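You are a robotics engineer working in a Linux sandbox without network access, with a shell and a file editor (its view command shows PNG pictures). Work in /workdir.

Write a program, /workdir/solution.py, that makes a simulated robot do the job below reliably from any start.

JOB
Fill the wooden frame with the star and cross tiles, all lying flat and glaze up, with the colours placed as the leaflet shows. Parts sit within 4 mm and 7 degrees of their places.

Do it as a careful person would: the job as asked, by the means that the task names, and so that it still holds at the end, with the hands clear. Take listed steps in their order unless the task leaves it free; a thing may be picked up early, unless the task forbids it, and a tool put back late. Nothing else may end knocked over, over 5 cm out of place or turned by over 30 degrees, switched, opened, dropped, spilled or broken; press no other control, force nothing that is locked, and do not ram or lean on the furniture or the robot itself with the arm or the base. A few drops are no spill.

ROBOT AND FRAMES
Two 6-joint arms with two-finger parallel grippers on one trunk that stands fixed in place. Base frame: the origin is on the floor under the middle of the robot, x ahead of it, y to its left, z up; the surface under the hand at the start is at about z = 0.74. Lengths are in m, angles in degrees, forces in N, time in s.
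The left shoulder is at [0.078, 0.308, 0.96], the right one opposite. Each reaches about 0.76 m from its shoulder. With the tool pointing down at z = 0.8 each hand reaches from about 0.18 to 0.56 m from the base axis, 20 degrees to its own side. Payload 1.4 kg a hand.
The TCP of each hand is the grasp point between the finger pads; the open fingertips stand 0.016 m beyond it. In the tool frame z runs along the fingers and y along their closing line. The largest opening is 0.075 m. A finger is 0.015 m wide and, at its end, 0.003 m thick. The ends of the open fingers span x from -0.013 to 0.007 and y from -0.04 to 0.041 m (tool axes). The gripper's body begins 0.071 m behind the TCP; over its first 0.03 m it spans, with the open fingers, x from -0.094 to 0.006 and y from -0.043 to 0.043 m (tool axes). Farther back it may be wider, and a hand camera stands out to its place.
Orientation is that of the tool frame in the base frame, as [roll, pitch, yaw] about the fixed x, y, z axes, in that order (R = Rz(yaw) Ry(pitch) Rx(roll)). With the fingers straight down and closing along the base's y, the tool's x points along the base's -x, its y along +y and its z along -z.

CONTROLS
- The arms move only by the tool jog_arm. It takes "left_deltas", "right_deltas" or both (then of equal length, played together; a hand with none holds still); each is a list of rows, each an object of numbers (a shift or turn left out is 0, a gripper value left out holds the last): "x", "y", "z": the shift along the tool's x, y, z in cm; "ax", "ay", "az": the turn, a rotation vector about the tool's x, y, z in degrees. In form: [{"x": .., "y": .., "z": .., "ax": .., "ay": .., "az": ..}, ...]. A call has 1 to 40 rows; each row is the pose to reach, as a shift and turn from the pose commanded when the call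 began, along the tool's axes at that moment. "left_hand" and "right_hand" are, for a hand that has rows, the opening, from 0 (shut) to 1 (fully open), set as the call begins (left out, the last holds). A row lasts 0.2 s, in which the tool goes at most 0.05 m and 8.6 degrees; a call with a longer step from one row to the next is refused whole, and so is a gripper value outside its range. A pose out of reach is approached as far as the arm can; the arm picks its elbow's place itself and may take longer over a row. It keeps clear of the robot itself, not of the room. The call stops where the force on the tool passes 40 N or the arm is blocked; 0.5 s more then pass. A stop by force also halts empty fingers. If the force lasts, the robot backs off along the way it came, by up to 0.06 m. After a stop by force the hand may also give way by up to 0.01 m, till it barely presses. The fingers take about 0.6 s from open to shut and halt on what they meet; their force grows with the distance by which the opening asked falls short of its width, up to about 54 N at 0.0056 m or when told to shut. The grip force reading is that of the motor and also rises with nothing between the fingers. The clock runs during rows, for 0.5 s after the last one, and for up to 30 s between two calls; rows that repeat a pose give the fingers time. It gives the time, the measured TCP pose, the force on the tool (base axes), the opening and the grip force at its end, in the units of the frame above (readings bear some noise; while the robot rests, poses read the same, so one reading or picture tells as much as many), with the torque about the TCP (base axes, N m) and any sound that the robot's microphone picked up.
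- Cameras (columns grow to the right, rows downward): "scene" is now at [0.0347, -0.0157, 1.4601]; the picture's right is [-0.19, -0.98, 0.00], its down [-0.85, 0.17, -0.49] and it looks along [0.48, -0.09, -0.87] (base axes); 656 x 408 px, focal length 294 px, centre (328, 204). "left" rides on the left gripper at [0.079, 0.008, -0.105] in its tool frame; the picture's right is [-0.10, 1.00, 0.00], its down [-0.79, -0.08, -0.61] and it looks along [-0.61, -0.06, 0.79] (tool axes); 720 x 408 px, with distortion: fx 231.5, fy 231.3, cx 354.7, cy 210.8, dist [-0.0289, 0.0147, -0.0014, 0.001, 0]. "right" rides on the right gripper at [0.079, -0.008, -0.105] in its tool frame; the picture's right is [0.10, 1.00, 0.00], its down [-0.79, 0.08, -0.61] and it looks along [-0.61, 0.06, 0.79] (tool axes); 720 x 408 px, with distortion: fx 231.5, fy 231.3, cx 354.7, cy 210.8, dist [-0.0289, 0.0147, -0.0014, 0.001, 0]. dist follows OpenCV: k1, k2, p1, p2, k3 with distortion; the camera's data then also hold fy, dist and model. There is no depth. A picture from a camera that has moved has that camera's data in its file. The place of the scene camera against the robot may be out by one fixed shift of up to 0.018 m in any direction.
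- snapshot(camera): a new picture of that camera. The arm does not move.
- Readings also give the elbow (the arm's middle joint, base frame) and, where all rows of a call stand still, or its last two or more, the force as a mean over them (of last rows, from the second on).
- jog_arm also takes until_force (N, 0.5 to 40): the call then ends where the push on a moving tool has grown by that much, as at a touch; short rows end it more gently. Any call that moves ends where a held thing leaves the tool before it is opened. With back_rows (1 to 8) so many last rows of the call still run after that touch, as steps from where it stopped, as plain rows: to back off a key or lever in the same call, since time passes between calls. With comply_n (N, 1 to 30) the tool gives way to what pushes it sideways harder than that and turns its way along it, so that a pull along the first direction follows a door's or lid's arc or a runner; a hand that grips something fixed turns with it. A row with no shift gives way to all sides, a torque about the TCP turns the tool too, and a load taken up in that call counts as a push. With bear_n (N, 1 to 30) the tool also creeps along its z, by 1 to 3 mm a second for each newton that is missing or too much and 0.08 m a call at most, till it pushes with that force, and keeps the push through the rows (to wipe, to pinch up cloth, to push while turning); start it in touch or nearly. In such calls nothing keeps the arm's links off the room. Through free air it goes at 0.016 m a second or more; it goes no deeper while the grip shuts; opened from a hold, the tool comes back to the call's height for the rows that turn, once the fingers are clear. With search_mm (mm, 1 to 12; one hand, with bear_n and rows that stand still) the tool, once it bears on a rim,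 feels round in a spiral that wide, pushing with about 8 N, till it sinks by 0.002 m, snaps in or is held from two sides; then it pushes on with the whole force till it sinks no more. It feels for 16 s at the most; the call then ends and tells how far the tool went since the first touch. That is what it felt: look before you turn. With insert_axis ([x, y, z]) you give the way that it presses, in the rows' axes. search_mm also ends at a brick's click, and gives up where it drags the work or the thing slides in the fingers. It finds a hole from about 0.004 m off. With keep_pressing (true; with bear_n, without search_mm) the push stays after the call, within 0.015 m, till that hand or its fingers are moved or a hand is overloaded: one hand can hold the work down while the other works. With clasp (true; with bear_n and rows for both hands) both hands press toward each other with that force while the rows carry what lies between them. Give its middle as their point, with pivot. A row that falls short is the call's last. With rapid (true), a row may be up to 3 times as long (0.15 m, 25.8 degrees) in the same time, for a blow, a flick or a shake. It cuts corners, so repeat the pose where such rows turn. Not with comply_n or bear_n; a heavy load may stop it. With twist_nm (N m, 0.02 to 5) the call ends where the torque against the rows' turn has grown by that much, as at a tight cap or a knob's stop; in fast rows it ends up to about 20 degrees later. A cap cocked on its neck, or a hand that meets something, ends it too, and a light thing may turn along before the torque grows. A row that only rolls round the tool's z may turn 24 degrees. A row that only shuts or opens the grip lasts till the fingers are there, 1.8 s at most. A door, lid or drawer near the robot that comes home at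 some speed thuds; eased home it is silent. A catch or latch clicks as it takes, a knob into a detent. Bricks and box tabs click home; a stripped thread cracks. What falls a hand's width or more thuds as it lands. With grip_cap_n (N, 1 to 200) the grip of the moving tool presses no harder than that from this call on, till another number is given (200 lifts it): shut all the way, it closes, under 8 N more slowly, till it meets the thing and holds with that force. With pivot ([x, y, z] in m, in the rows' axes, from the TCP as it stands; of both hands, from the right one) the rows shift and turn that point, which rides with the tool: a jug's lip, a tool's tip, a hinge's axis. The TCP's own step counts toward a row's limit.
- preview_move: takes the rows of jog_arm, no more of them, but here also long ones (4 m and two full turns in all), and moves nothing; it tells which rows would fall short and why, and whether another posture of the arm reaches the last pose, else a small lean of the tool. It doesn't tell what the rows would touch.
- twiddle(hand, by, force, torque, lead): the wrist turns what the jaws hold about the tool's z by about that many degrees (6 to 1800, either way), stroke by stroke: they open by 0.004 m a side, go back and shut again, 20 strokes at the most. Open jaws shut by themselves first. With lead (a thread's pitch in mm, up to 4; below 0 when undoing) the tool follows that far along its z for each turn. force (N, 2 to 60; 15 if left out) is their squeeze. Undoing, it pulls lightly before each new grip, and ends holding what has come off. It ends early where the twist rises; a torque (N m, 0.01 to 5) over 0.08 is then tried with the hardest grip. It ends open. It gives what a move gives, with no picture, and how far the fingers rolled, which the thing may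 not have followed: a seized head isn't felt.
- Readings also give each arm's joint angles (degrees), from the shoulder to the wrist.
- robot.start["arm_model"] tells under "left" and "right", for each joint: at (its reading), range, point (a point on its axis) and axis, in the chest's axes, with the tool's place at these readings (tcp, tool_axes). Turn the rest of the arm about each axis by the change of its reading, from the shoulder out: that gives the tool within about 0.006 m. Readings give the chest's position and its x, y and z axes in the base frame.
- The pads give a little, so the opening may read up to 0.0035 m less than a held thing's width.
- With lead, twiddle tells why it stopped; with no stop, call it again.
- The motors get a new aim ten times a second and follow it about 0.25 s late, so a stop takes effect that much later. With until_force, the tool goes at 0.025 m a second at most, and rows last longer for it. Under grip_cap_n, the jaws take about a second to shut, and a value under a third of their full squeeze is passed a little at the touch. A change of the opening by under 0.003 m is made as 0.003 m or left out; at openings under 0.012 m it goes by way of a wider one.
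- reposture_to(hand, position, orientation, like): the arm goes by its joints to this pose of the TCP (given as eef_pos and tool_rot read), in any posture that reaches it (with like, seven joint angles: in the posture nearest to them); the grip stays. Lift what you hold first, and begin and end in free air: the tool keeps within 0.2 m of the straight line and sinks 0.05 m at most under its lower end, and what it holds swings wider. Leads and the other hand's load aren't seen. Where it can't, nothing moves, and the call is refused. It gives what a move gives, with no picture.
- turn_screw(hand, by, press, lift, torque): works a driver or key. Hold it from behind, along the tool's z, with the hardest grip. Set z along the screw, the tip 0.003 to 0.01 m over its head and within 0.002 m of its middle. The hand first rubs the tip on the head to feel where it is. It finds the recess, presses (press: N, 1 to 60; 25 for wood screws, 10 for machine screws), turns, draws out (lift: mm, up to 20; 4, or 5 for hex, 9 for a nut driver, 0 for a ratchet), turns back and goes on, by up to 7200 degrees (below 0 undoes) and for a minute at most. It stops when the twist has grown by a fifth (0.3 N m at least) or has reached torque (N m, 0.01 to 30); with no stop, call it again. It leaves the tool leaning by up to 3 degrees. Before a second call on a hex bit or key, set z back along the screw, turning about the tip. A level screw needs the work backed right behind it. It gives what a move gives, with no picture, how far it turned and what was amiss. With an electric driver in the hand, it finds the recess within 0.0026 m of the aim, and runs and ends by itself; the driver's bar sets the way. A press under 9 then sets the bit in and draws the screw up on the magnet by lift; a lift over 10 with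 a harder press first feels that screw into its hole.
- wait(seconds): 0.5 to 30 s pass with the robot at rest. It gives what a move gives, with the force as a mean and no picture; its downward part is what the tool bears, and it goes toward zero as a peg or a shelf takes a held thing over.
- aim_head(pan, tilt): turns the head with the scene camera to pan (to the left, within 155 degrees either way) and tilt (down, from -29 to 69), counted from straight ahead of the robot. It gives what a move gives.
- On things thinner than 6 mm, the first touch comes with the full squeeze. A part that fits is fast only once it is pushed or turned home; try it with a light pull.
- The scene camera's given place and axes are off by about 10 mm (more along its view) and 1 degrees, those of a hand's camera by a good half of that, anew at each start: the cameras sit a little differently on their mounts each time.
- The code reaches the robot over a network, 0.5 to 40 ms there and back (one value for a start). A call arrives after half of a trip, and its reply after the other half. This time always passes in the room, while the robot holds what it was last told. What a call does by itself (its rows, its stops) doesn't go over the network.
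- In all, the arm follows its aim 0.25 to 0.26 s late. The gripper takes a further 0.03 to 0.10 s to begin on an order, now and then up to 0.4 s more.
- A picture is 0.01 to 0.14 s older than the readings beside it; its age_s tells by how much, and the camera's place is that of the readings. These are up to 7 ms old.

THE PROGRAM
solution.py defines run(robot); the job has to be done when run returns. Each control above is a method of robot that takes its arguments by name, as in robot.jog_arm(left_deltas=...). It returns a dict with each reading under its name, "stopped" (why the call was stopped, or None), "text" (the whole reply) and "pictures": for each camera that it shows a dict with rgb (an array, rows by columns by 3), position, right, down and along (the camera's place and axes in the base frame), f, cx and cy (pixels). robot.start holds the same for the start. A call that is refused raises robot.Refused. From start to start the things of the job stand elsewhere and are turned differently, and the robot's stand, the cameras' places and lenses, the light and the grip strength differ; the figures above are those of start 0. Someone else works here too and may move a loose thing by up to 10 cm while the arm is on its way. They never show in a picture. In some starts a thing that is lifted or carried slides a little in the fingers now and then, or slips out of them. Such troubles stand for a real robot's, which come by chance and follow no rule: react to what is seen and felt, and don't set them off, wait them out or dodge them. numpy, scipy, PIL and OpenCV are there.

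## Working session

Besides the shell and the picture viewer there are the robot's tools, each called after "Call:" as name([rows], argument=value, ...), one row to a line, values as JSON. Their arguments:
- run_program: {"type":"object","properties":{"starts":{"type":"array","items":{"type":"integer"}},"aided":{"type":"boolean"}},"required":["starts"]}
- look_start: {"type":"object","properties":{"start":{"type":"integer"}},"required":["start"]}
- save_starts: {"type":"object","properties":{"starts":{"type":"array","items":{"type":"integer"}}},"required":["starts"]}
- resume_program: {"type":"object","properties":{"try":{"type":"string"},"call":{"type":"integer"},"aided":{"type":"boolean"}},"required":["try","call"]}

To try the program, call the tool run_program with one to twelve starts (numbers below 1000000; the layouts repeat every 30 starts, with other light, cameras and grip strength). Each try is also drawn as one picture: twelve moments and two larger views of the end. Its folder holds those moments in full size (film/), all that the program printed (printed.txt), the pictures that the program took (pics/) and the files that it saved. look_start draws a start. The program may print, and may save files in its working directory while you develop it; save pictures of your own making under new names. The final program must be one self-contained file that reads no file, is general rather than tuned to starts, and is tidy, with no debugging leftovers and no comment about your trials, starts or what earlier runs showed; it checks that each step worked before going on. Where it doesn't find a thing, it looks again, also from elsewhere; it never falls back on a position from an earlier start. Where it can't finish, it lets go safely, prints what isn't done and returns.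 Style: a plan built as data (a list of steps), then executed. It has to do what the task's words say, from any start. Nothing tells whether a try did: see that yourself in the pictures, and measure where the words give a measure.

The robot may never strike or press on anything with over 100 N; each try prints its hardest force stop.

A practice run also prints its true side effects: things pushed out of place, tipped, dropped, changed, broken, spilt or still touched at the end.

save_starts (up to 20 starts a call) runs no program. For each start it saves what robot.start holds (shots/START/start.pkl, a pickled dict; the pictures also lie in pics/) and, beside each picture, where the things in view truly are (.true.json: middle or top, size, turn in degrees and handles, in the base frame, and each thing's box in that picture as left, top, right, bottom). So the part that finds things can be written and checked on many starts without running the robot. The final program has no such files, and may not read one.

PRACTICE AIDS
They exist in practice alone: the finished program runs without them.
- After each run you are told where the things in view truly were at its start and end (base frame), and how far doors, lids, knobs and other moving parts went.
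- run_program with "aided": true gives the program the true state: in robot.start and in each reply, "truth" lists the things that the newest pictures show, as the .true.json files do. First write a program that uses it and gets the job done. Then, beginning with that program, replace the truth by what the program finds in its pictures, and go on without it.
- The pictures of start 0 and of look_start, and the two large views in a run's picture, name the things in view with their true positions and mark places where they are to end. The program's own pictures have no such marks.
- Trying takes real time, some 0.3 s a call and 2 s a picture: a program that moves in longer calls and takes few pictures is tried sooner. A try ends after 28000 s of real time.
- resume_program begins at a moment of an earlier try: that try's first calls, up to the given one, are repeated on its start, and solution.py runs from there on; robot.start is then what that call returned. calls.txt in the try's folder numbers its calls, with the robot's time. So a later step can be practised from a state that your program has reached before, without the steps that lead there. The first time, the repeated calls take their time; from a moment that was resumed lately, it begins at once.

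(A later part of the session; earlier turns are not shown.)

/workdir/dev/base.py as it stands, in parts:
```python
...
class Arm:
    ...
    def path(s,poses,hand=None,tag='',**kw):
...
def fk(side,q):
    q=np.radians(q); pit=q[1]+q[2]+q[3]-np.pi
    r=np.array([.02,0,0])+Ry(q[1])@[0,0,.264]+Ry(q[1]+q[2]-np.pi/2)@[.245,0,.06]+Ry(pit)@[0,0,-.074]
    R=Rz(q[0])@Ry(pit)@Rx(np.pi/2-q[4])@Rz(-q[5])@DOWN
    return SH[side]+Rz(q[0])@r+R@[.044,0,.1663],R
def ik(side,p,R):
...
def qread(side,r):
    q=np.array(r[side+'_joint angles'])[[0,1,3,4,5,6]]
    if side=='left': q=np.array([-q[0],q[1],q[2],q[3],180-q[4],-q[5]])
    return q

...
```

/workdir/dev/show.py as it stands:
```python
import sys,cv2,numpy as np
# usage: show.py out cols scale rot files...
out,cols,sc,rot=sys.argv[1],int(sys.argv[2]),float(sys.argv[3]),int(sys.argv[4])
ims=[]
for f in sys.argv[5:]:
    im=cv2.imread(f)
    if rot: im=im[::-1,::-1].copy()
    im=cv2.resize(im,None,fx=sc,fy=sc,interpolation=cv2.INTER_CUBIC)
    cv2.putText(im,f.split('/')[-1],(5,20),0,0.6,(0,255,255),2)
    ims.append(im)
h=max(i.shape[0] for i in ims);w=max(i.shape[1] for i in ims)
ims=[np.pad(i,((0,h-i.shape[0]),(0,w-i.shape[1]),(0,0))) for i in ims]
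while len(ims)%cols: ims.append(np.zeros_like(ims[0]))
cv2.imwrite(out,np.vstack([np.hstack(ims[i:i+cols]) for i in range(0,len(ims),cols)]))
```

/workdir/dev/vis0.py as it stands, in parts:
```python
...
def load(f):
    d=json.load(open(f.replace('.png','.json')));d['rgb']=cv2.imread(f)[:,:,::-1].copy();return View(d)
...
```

```bash
cd /workdir; R=$(ls -d runs/*_start4 | tail -1); tail -5 $R/notes.txt; cat > dev/an3.py <<'E'
import sys; sys.path.insert(0,'dev')
from base import *
np.set_printoptions(precision=2,suppress=True,linewidth=200,formatter={'float':lambda v:'%5.2f'%v})
log=pickle.load(open(sys.argv[1]+'/log.pkl','rb'))
for side in('left','right'):
    rows=[]
    for l in log:
        r=l['r'];s=l['side']
        if 'clock' not in r or s!=side: continue
        q=ik(s,np.array(r[s+'_eef_pos']),Rot.from_euler('xyz',r[s+'_tool_rot'],degrees=True).as_matrix())
        if l['tag']=='step': rows.append((l['d'],q-qp,ik(s,l['cp'],l['cR'])-q))
        qp=q
    d,m,ld=[np.array(a) for a in zip(*rows)]
    for j in range(6):
        print(side[0],j+1,' | '.join('%.2f: %5.2f~%.2f'%(a,np.mean((m*np.sign(d))[abs(d[:,j])==a,j]),np.std((m*np.sign(d))[abs(d[:,j])==a,j])) for a in (.1,.2,.3,.45,.6,.9,1.3)),' lead+ %.2f lead- %.2f'%(ld[d[:,j]>.5,j].mean(),ld[d[:,j]<-.5,j].mean()))
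E
python3 dev/an3.py $R
```

```text
f left t 172.5 cmd [0.459 0.081 0.84 ] err mm [-6.9  5.3  2.1] rot [-0.2  1.1 -0.6] f [-1.9  2.  -1. ] op 0.075 0.0 None [] 2.1s
f left t 174.7 cmd [0.459 0.081 0.762] err mm [ 5.2 -2.  10.8] rot [-0.9 -0.5 -0.3] f [0.4 0.4 0.3] op 0.075 0.0 None [] 1.3s
f left t 177.4 cmd [0.379 0.081 0.762] err mm [39.1 -7.6 12. ] rot [-1.8 -7.4  0.7] f [ 8.   0.1 -0.4] op 0.075 0.0 None [] 2.5s
f left t 179.7 cmd [0.309 0.081 0.762] err mm [ 1.2  2.8 -4.4] rot [ 0.7  1.  -0.5] f [1.9 0.3 0. ] op 0.075 0.1 None [] 1.7s
f left t 181.7 cmd [0.319 0.081 0.86 ] err mm [ -5.1   2.3 -10.9] rot [ 0.7  0.9 -0. ] f [-0.4  0.1 -0.9] op 0.075 0.0 None [] 1.3s
l 1 0.10:  0.15~0.12 | 0.20:  0.27~0.12 | 0.30:  0.31~0.13 | 0.45:  0.36~0.17 | 0.60:  0.53~0.05 | 0.90:  0.83~0.09 | 1.30:  1.31~0.12  lead+ 0.31 lead- -0.43
l 2 0.10:  0.20~0.12 | 0.20:  0.23~0.18 | 0.30:  0.19~0.17 | 0.45:  0.59~0.21 | 0.60:  0.43~0.15 | 0.90:  0.77~0.24 | 1.30:  1.33~0.26  lead+ 1.21 lead- -1.37
l 3 0.10:  0.11~0.21 | 0.20:  0.25~0.19 | 0.30:  0.32~0.24 | 0.45:  0.39~0.24 | 0.60:  0.68~0.34 | 0.90:  0.84~0.41 | 1.30:  1.19~0.35  lead+ 0.62 lead- -0.95
l 4 0.10:  0.19~0.13 | 0.20:  0.44~0.22 | 0.30:  0.36~0.27 | 0.45:  0.55~0.29 | 0.60:  0.66~0.13 | 0.90:  0.92~0.19 | 1.30:  1.38~0.21  lead+ 0.53 lead- -0.58
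l 5 0.10:  0.16~0.08 | 0.20:  0.24~0.07 | 0.30:  0.27~0.08 | 0.45:  0.44~0.13 | 0.60:  0.59~0.12 | 0.90:  0.86~0.11 | 1.30:  1.26~0.14  lead+ 0.69 lead- -0.77
l 6 0.10:  0.20~0.12 | 0.20:  0.39~0.20 | 0.30:  0.37~0.16 | 0.45:  0.53~0.14 | 0.60:  0.56~0.16 | 0.90:  0.95~0.16 | 1.30:  1.33~0.14  lead+ 0.48 lead- -0.65
r 1 0.10:  0.22~0.15 | 0.20:  0.27~0.13 | 0.30:  0.32~0.12 | 0.45:  0.41~0.05 | 0.60:  0.60~0.13 | 0.90:  0.88~0.11 | 1.30:  1.28~0.06  lead+ 0.40 lead- -0.33
r 2 0.10:  0.15~0.15 | 0.20:  0.09~0.24 | 0.30:  0.09~0.17 | 0.45:  0.22~0.08 | 0.60:  0.42~0.32 | 0.90:  0.53~0.35 | 1.30:  1.00~0.43  lead+ 1.34 lead- -1.64
r 3 0.10:  0.21~0.33 | 0.20:  0.26~0.39 | 0.30:  0.37~0.48 | 0.45:  0.53~0.54 | 0.60:  0.61~0.52 | 0.90:  0.74~0.66 | 1.30:  1.30~0.60  lead+ 0.48 lead- -1.04
r 4 0.10:  0.27~0.26 | 0.20:  0.24~0.35 | 0.30:  0.41~0.19 | 0.45:  0.50~0.18 | 0.60:  0.56~0.24 | 0.90:  0.79~0.20 | 1.30:  1.10~0.24  lead+ 0.68 lead- -0.73
r 5 0.10:  0.31~0.10 | 0.20:  0.40~0.08 | 0.30:  0.48~0.13 | 0.45:  0.68~0.14 | 0.60:  0.80~0.08 | 0.90:  0.98~0.11 | 1.30:  1.46~0.11  lead+ 0.59 lead- -0.50
r 6 0.10:  0.23~0.10 | 0.20:  0.30~0.15 | 0.30:  0.37~0.15 | 0.45:  0.50~0.18 | 0.60:  0.62~0.18 | 0.90:  0.95~0.10 | 1.30:  1.32~0.10  lead+ 0.57 lead- -0.57
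```

```bash
cd /workdir/runs/007_start4/pics; python3 /workdir/dev/show.py /workdir/dev/a.png 2 1.0 1 $(ls *left.png | tail -5 | head -4)
```

```text
(no output)
```

View /workdir/dev/a.png

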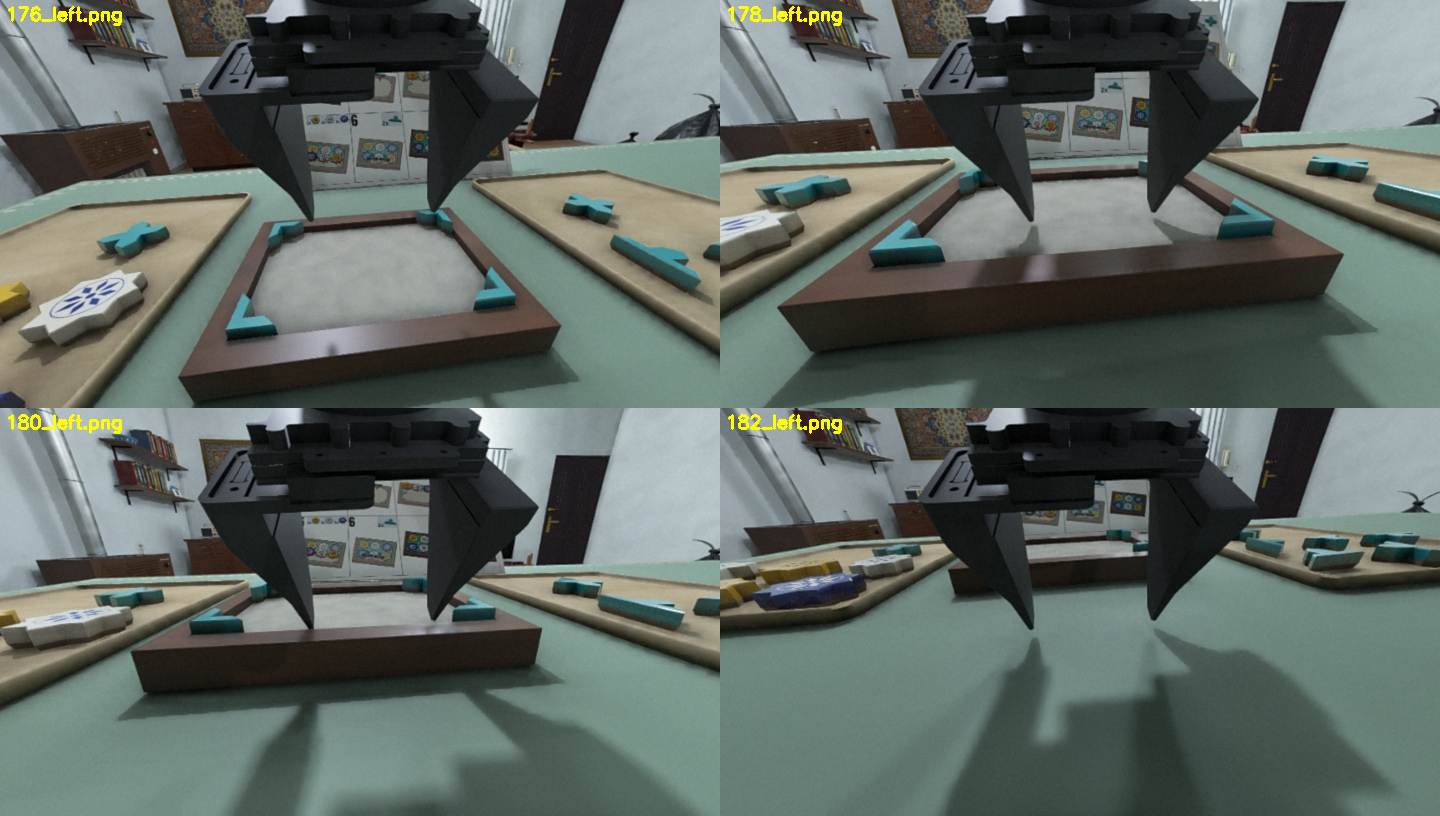

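```bash
cd /workdir; cat > dev/an4.py <<'E'
import sys; sys.path.insert(0,'dev')
from base import *
np.set_printoptions(precision=2,suppress=True,linewidth=200,formatter={'float':lambda v:'%5.2f'%v})
log=pickle.load(open(sys.argv[1]+'/log.pkl','rb'))
for side in('left','right'):
    rows=[]
    for l in log:
        r=l['r'];s=l['side']
        if 'clock' not in r or s!=side: continue
        q=ik(s,np.array(r[s+'_eef_pos']),Rot.from_euler('xyz',r[s+'_tool_rot'],degrees=True).as_matrix())
        qc=ik(s,l['cp'],l['cR'])
        if l['tag']=='step': rows.append((l['d'],q-qp,qc-q,q,qc-qcp,q-qread(s,r)))
        qp=q;qcp=qc
    d,m,ld,q,dc,e=[np.array(a) for a in zip(*rows)]
    print(side,'q',q.mean(0),'ik-read',e.std(0))
    for j in range(6):
        X=np.c_[np.ones(len(d)),np.sign(d[:,j]),dc,q[:,j]-q[:,j].mean()]
        c=np.linalg.lstsq(X,ld[:,j],rcond=None)[0]
        print(j+1,c,'res %.2f'%np.std(ld[:,j]-X@c))
    if side=='right':
        for k in range(14): print('want',d[k,1:4],'got',m[k,1:4],'dcmd',dc[k,1:4],'lead',ld[k,1:4])
E
python3 dev/an4.py runs/007_start4
```

```text
left q [-34.50 30.96 101.06 48.60 90.51 -14.55] ik-read [ 0.04  0.05  0.06  0.06  0.04  0.05]
1 [-0.07  0.34  0.01  0.01  0.01  0.00 -0.01  0.02 -0.01] res 0.11
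2 [-0.11  1.25  0.01 -0.01  0.02 -0.00  0.00 -0.02 -0.07] res 0.18
3 [-0.08  0.90 -0.02 -0.03 -0.07 -0.02  0.01  0.01 -0.09] res 0.26
4 [-0.05  0.46  0.00  0.01  0.00  0.05 -0.01 -0.01 -0.18] res 0.17
5 [-0.02  0.65  0.01  0.01  0.01 -0.00  0.04  0.01 -0.03] res 0.10
6 [-0.07  0.50 -0.01  0.00 -0.01 -0.02  0.01  0.03 -0.04] res 0.14
right q [41.95 55.89 57.25 62.91 91.77 21.80] ik-read [ 0.03  0.07  0.10  0.08  0.04  0.04]
1 [ 0.02  0.39 -0.06 -0.00 -0.01 -0.02  0.01  0.00  0.05] res 0.11
2 [-0.07  1.45 -0.04 -0.03 -0.04 -0.01  0.03 -0.04 -0.16] res 0.27
3 [-0.24  0.62  0.02 -0.03  0.05  0.02  0.00  0.06 -0.14] res 0.44
4 [-0.01  0.54 -0.06  0.02  0.01  0.05 -0.00 -0.02 -0.13] res 0.25
5 [-0.00  0.45  0.01 -0.00 -0.00 -0.00  0.06 -0.00 -0.02] res 0.11
6 [ 0.00  0.50 -0.01  0.00  0.01  0.01 -0.01  0.04  0.01] res 0.14
want [ 0.90 -0.60  0.20] got [ 1.46 -1.70  1.14] dcmd [ 0.96 -0.72  0.29] lead [ 0.64  0.30 -0.34]
want [ 0.60  0.60 -0.30] got [ 0.44  0.48 -0.14] dcmd [ 1.16  1.10 -0.56] lead [ 1.36  0.92 -0.76]
want [-0.10 -0.20  0.45] got [-0.48 -0.12  0.67] dcmd [-2.66 -1.92  1.81] lead [-0.82 -0.88  0.38]
want [-1.30  0.10 -0.20] got [-0.87 -0.09  0.04] dcmd [-1.68  1.78 -1.18] lead [-1.63  0.99 -0.84]
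want [ 0.90  0.30 -0.10] got [ 1.04  0.86 -0.29] dcmd [ 3.73  0.11  0.14] lead [ 1.06  0.24 -0.41]
want [ 0.90  0.90 -1.30] got [ 0.90  1.31 -0.82] dcmd [ 1.04  1.46 -1.49] lead [ 1.20  0.39 -1.08]
want [ 0.20 -0.60  0.20] got [-0.09 -0.45  0.24] dcmd [ 0.20 -1.79  1.88] lead [ 1.49 -0.95  0.56]
want [-0.30  0.20 -1.30] got [ 0.19  0.06 -0.89] dcmd [-2.99  1.95 -2.46] lead [-1.69  0.94 -1.01]
want [-1.30 -1.30 -0.30] got [-0.78 -1.53 -0.53] dcmd [-0.81 -3.04  0.11] lead [-1.72 -0.57 -0.37]
want [-0.20  0.20  0.10] got [ 0.20  0.22  0.29] dcmd [ 0.32  1.57  1.07] lead [-1.60  0.78  0.41]
want [-0.90  0.90  0.10] got [-0.48  1.35  0.22] dcmd [-0.50  0.92  0.29] lead [-1.62  0.35  0.48]
want [ 0.30 -0.20  0.10] got [-0.07  0.49 -0.08] dcmd [ 3.12 -1.35  0.22] lead [ 1.57 -1.49  0.78]
want [-0.60 -0.90 -0.90] got [ 0.00 -0.68 -0.83] dcmd [-3.37 -0.21 -2.28] lead [-1.80 -1.02 -0.67]
want [ 1.30 -0.20  0.10] got [ 1.96 -1.04  0.62] dcmd [ 4.30  0.02  1.37] lead [ 0.54  0.04  0.08]
```

```bash
cd /workdir; cat >> dev/an4.py <<'E'
    res=np.zeros_like(ld)
    for j in range(6):
        X=np.c_[np.ones(len(d)),np.sign(m[:,j])];c=np.linalg.lstsq(X,ld[:,j],rcond=None)[0];res[:,j]=ld[:,j]-X@c
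    ok=(abs(m)>.15).all(1)
    q0=q.mean(0);p0,R0=fk(side,q0)
    J=np.array([np.r_[(fk(side,q0+np.eye(6)[k]*.01)[0]-p0)*1e5,Rot.from_matrix(fk(side,q0+np.eye(6)[k]*.01)[1]@R0.T).as_rotvec(degrees=True)*100] for k in range(6)]).T
    c=res@J.T
    print('n',ok.sum(),'joint std',res[ok].std(0),'cart std',c[ok].std(0));print(np.corrcoef(res[ok].T)[1:4,1:4]);print('auto',np.array([np.corrcoef(res[1:,k],res[:-1,k])[0,1] for k in range(6)]))
    print(J)
E
python3 dev/an4.py runs/007_start4 | grep -v "^want\|^[1-6] "
```

```text
left q [-34.50 30.96 101.06 48.60 90.51 -14.55] ik-read [ 0.04  0.05  0.06  0.06  0.04  0.05]
n 28 joint std [ 0.11  0.23  0.31  0.19  0.10  0.14] cart std [ 1.35  1.01  0.94  0.15  0.23  0.14]
[[ 1.00 -0.67  0.23]
 [-0.67  1.00 -0.36]
 [ 0.23 -0.36  1.00]]
auto [ 0.28  0.24  0.20  0.38 -0.07  0.04]
[[ 3.47 -1.91 -5.17 -3.45 -1.64  0.26]
 [ 4.66  1.31  3.55  2.37 -2.39  0.72]
 [ 0.00 -5.46 -3.09  0.79  0.22 -0.00]
 [-0.00  0.57  0.57  0.57 -0.82 -0.01]
 [ 0.00  0.82  0.82  0.82  0.57 -0.00]
 [ 1.00 -0.00 -0.00 -0.00  0.01 -1.00]]
right q [41.95 55.89 57.25 62.91 91.77 21.80] ik-read [ 0.03  0.07  0.10  0.08  0.04  0.04]
n 31 joint std [ 0.11  0.80  0.71  0.44  0.10  0.13] cart std [ 2.33  2.05  5.47  0.54  0.60  0.12]
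[[ 1.00 -0.47  0.16]
 [-0.47  1.00 -0.42]
 [ 0.16 -0.42  1.00]]
auto [ 0.28  0.06  0.23  0.10  0.16  0.19]
[[-5.55 -1.77 -3.69 -3.15  1.96 -0.26]
 [ 5.88 -1.59 -3.31 -2.83 -2.16  0.72]
 [ 0.00 -7.74 -3.92  0.42 -0.19 -0.00]
 [ 0.00 -0.67 -0.67 -0.67 -0.74  0.07]
 [ 0.00  0.74  0.74  0.74 -0.67  0.02]
 [ 1.00  0.00  0.00  0.00 -0.07 -1.00]]
```

```bash
cd /workdir; ls; ls dev runs; cat dev/base.py; cat dev/vis0.py
```

```text
dev
pics
runs
shots
solution.py
start0
dev:
a.png
an1.py
an2.py
an3.py
an4.py
b.png
base.py
crop.py
e1.py
e2.py
e3.py
geo1.py
geo2.py
geo3.py
grid.py
kin0.py
kin1.py
m0.png
m1.png
m2.png
mont.py
show.py
vis0.py

runs:
002_start1
004_start4
005_start15
005_start4
006_start29
007_start4
import time, pickle, os
import numpy as np, cv2
from scipy.spatial.transform import Rotation as Rot
np.set_printoptions(precision=4,suppress=True,linewidth=200)
def Rz(a): c,s=np.cos(a),np.sin(a); return np.array([[c,-s,0],[s,c,0],[0,0,1.]])
def Ry(a): c,s=np.cos(a),np.sin(a); return np.array([[c,0,s],[0,1,0],[-s,0,c]])
def Rx(a): c,s=np.cos(a),np.sin(a); return np.array([[1,0,0],[0,c,-s],[0,s,c]])
DOWN=np.diag([-1.,1,-1])
def ori(yaw,tilt=0,roll=0): return Rz(np.radians(yaw))@Ry(np.radians(tilt))@Rx(np.radians(roll))@DOWN
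LOG=[]
_f=open('notes.txt','w') if os.path.exists('.link') else None
def say(*a):
    if _f: print(*a,file=_f,flush=True)
class Arm:
    def __init__(s,robot,side):
        s.robot=robot;s.side=side;s.read(robot.start);s.cp,s.cR=s.p.copy(),s.R.copy()
    def read(s,r):
        s.r=r
        s.p=np.array(r[s.side+'_eef_pos']);s.R=Rot.from_euler('xyz',r[s.side+'_tool_rot'],degrees=True).as_matrix()
        s.f=np.array(r[s.side+'_ft_force']);s.q=np.array(r[s.side+'_joint angles']);s.open=r[s.side+'_opening']
    def rows(s,poses):
        out=[]
        for p,R in poses:
            d=s.cR.T@(p-s.cp)*100;a=Rot.from_matrix(s.cR.T@R).as_rotvec(degrees=True)
            out.append(dict(x=float(d[0]),y=float(d[1]),z=float(d[2]),ax=float(a[0]),ay=float(a[1]),az=float(a[2])))
        return out
    def path(s,poses,hand=None,tag='',**kw):
        a={s.side+'_deltas':s.rows(poses)}
        if hand is not None:a[s.side+'_hand']=hand
        t=time.time()
        r=s.robot.jog_arm(**a,**kw)
        s.read(r);s.cp,s.cR=poses[-1][0].copy(),poses[-1][1].copy()
        LOG.append(dict(tag=tag,side=s.side,cp=s.cp,cR=s.cR,r=r))
        say(tag,s.side,'t %.1f'%r['clock'],'cmd',s.cp,'err mm',((s.p-s.cp)*1000).round(1),'rot',Rot.from_matrix(s.R@s.cR.T).as_rotvec(degrees=True).round(1),'f',s.f,'op',s.open,r[s.side+'_grasp_force'],r['stopped'],list(r.get('pictures',{})),'%.1fs'%(time.time()-t))
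        return r
    def move(s,p,R=None,step=0.03,astep=7,hold=0,**kw):
        p=np.array(p,float);R=s.cR if R is None else R
        rv=Rot.from_matrix(s.cR.T@R).as_rotvec()
        n=int(max(1,np.ceil(np.linalg.norm(p-s.cp)/step),np.ceil(np.degrees(np.linalg.norm(rv))/astep)))
        poses=[(s.cp+(p-s.cp)*k/n,s.cR@Rot.from_rotvec(rv*k/n).as_matrix()) for k in range(1,n+1)]
        return s.path(poses+[poses[-1]]*hold,**kw)
    def snap(s,tag='',cam=None):
        t=time.time()
        r=s.robot.snapshot(camera=cam or s.side)
        LOG.append(dict(tag=tag,side=s.side,cp=s.cp,cR=s.cR,r=r))
        return r
def dump(name='log.pkl'):
    pickle.dump([{**l,'r':dict(l['r'])} for l in LOG],open(name,'wb'))
SH={'left':np.array([0.06,0.3,0.96]),'right':np.array([0.06,-0.3,0.96])}
SG={'left':np.array([-1,1,1,1,-1,-1.]),'right':np.ones(6)}
def fk(side,q):
    q=np.radians(q); pit=q[1]+q[2]+q[3]-np.pi
    r=np.array([.02,0,0])+Ry(q[1])@[0,0,.264]+Ry(q[1]+q[2]-np.pi/2)@[.245,0,.06]+Ry(pit)@[0,0,-.074]
    R=Rz(q[0])@Ry(pit)@Rx(np.pi/2-q[4])@Rz(-q[5])@DOWN
    return SH[side]+Rz(q[0])@r+R@[.044,0,.1663],R
def ik(side,p,R):
    w=p-SH[side]-R@np.array([0.044,0,0.1663])
    q1=np.arctan2(w[1],w[0]);M=Rz(-q1)@R@DOWN;z=M[:,2]
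    a=np.arcsin(z[1]); pit=np.arctan2(z[0],z[2]);N=Rx(a)@Ry(-pit)@M
    b=-np.arctan2(N[1,0],N[0,0])
    r=np.hypot(w[0],w[1])-0.02+0.074*np.sin(pit); h=w[2]+0.074*np.cos(pit)
    L1=0.264;L2=np.hypot(.245,.06);d=np.hypot(r,h)
    if d>L1+L2: return None
    g=np.arccos((L1*L1+L2*L2-d*d)/(2*L1*L2));al=np.arccos((L1*L1+d*d-L2*L2)/(2*L1*d))
    q2=np.pi/2-(np.arctan2(h,r)+al);e=(np.pi-g)-(np.pi/2-np.arctan2(.06,.245))
    return np.degrees([q1,q2,np.pi/2+e,np.pi/2+pit-q2-e,np.pi/2+a,b])
def qread(side,r):
    q=np.array(r[side+'_joint angles'])[[0,1,3,4,5,6]]
    if side=='left': q=np.array([-q[0],q[1],q[2],q[3],180-q[4],-q[5]])
    return q

def rep(A,p,R):
    r=A.robot.reposture_to(hand=A.side,position=[float(v) for v in p],orientation=[float(v) for v in Rot.from_matrix(R).as_euler('xyz',degrees=True)])
    A.read(r);A.cp,A.cR=np.array(p,float),R
    LOG.append(dict(tag='rep',side=A.side,cp=A.cp,cR=A.cR,r=r))
def run(robot):
    try: main(robot)
    finally: dump()
import json, numpy as np, cv2
from scipy.spatial.transform import Rotation as Rot
def rigid(R=np.eye(3),p=(0,0,0)):
    T=np.eye(4);T[:3,:3]=R;T[:3,3]=p;return T
def twist(x):
    return rigid(cv2.Rodrigues(np.array(x[3:6],float))[0],x[:3])
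def planar(x,y,yaw,z=0.):
    c,s=np.cos(yaw),np.sin(yaw);return np.array([[c,-s,0,x],[s,c,0,y],[0,0,1,z],[0,0,0,1.]])
def apply(T,P): return P@T[:3,:3].T+T[:3,3]
inv=np.linalg.inv
class View:
    def __init__(s,pic):
        s.rgb=np.asarray(pic['rgb']);s.img=s.rgb.astype(np.float32)
        s.f=np.array([pic['f'],pic.get('fy',pic['f'])]);s.c=np.array([pic['cx'],pic['cy']])
        s.dist=np.array(pic.get('dist',np.zeros(5)),float)
        R=np.array([pic['right'],pic['down'],pic['along']]).T
        s.T=rigid(Rot.from_matrix(R).as_matrix(),pic['position'])
    def project(s,P):
        z=np.maximum(P[...,2],1e-3);x,y=P[...,0]/z,P[...,1]/z
        k1,k2,p1,p2,k3=s.dist;r2=x*x+y*y;k=1+r2*(k1+r2*(k2+r2*k3))
        return np.stack([x*k+2*p1*x*y+p2*(r2+2*x*x),y*k+p1*(r2+2*y*y)+2*p2*x*y],-1)*s.f+s.c
    def sample(s,uv,img=None):
        uv=uv.astype(np.float32)
        return cv2.remap(s.img if img is None else img,uv[...,0],uv[...,1],cv2.INTER_CUBIC,borderMode=cv2.BORDER_REPLICATE)
def load(f):
    d=json.load(open(f.replace('.png','.json')));d['rgb']=cv2.imread(f)[:,:,::-1].copy();return View(d)
def inset(poly,d):
    e=np.roll(poly,-1,0)-poly;e/=np.linalg.norm(e,axis=1)[:,None];n=np.c_[-e[:,1],e[:,0]];m=np.roll(n,1,0)
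    return poly+d*(n+m)/(1+(n*m).sum(1))[:,None]
S=0.032;A=S/2**.5;B=S-A
def quad(p): 
    p=np.array(p);return np.vstack([p@planar(0,0,k*np.pi/2)[:2,:2].T for k in range(4)])
NOM={'star':quad([(S,0),(A,B),(A,A),(B,A)]),'cross':quad([(S,0),(A,B),(B,B),(B,A)]),
 'half':np.array([(-S,0),(S,0),(A,B),(B,B),(B,A),(0,S),(-B,A),(-B,B),(-A,B)]),
 'corner':np.array([(0,0),(S,0),(A,B),(B,B),(B,A),(0,S)])}
def rect(a,b): return np.array([(-a,-b),(a,-b),(a,b),(-a,b)])
def trace(poly,z,counts,closed=True):
    P=[];T=[]
    for a,b,n in zip(poly,np.roll(poly,-1,0),counts):
        t=(np.arange(n)+1)/(n+1)
        P.append(a+t[:,None]*(b-a));T.append(np.tile((b-a)/np.linalg.norm(b-a),(n,1)))
    P=np.vstack(P);T=np.vstack(T)
    return np.c_[P,np.full(len(P),z)],np.c_[T,np.zeros(len(T))]
def counts(poly,sp): return np.maximum(1,np.round(np.linalg.norm(np.roll(poly,-1,0)-poly,axis=1)/sp)-1).astype(int)
def candidates(v,P,T,w,K=3):
    uv=v.project(P);t=v.project(P+T*1e-4)-uv;t/=np.linalg.norm(t,axis=1)[:,None]+1e-12;n=np.c_[-t[:,1],t[:,0]]
    d=np.arange(-w-1.5,w+1.6,.5)
    base=uv[:,None]+d[None,:,None]*n[:,None]
    prof=sum(v.sample(base+k*t[:,None]) for k in(-1,0,1))/3
    prof=prof/(prof.mean((1,2),keepdims=True)+25)
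    g=np.linalg.norm(prof[:,4:]-prof[:,:-4]+prof[:,3:-1]-prof[:,1:-3],axis=2);d=d[2:-2]
    a,b,c=g[:,:-2],g[:,1:-1],g[:,2:]
    pk=np.where((b>a)&(b>=c),b,0);off=d[1:-1]+.25*(a-c)/np.minimum(a-2*b+c,-1e-9)
    i=np.argsort(-pk,1)[:,:K];st=np.take_along_axis(pk,i,1);off=np.where(st>0,np.take_along_axis(off,i,1),0)
    return uv,n,off,st
def fit(v,model,x,sigma,visible,stages=(8,4,2.5,2),x0=None,noise=.7):
    x=np.array(x,float);x0=x.copy() if x0 is None else x0;sigma=np.array(sigma,float)
    for w in stages:
        P,T=model(x);uv=v.project(P)
        ok=visible(x,P,uv)&(uv[:,0]>3)&(uv[:,1]>3)&(uv[:,0]<v.img.shape[1]-4)&(uv[:,1]<v.img.shape[0]-4)&(P[:,2]>.02)
        uv,n,off,st=candidates(v,P[ok],T[ok],w)
        J=np.stack([((v.project(model(x+np.eye(len(x))[k]*1e-5)[0][ok])-uv)*n).sum(1)/1e-5 for k in range(len(x))],1)
        q=st**2/(st**2+.2**2);dx=np.zeros(len(x))
        for sg in np.geomspace(w/2,max(w/5,.5),6):
            r=off-(J@dx)[:,None];k=q*np.exp(-.5*(r/sg)**2);wt=k/(k.sum(1,keepdims=True)+.15)
            W=wt.sum(1)/noise**2;y=(wt*off).sum(1)/noise**2
            H=J.T@(J*W[:,None])+np.diag(1/sigma**2)
            dx=np.linalg.solve(H,J.T@y+(x0-x)/sigma**2)
        x=x+dx
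    best=k.argmax(1);res=r[np.arange(len(r)),best]
    return x,dict(H=H,ok=ok,res=res,w=wt.sum(1),score=k.max(1).mean(),J=J,uv=uv+n*(J@dx)[:,None],n=n)
def draw(v,infos,sc=3,box=None):
    im=cv2.resize(v.rgb[:,:,::-1],None,fx=sc,fy=sc,interpolation=cv2.INTER_CUBIC)
    for I in infos:
        for p,w in zip(I['uv'],I['w']):
            cv2.circle(im,tuple(((p+.5)*sc*16-8).astype(int).tolist()),20,(0,255,0) if w>.5 else (0,0,255),-1,cv2.LINE_AA,4)
    if box is None:
        a=np.vstack([I['uv'] for I in infos]);box=np.r_[np.maximum(a.min(0)-20,0),a.max(0)+20]
    b=(np.array(box)*sc).astype(int)
    return im[b[1]:b[3],b[0]:b[2]][::-1,::-1].copy()
def sheet(ims,f,cols=2):
    h=max(i.shape[0] for i in ims);w=max(i.shape[1] for i in ims)
    ims=[np.pad(i,((0,h-i.shape[0]),(0,w-i.shape[1]),(0,0))) for i in ims]
    while len(ims)%cols: ims.append(np.zeros_like(ims[0]))
    cv2.imwrite(f,np.vstack([np.hstack(ims[i:i+cols]) for i in range(0,len(ims),cols)]))
```

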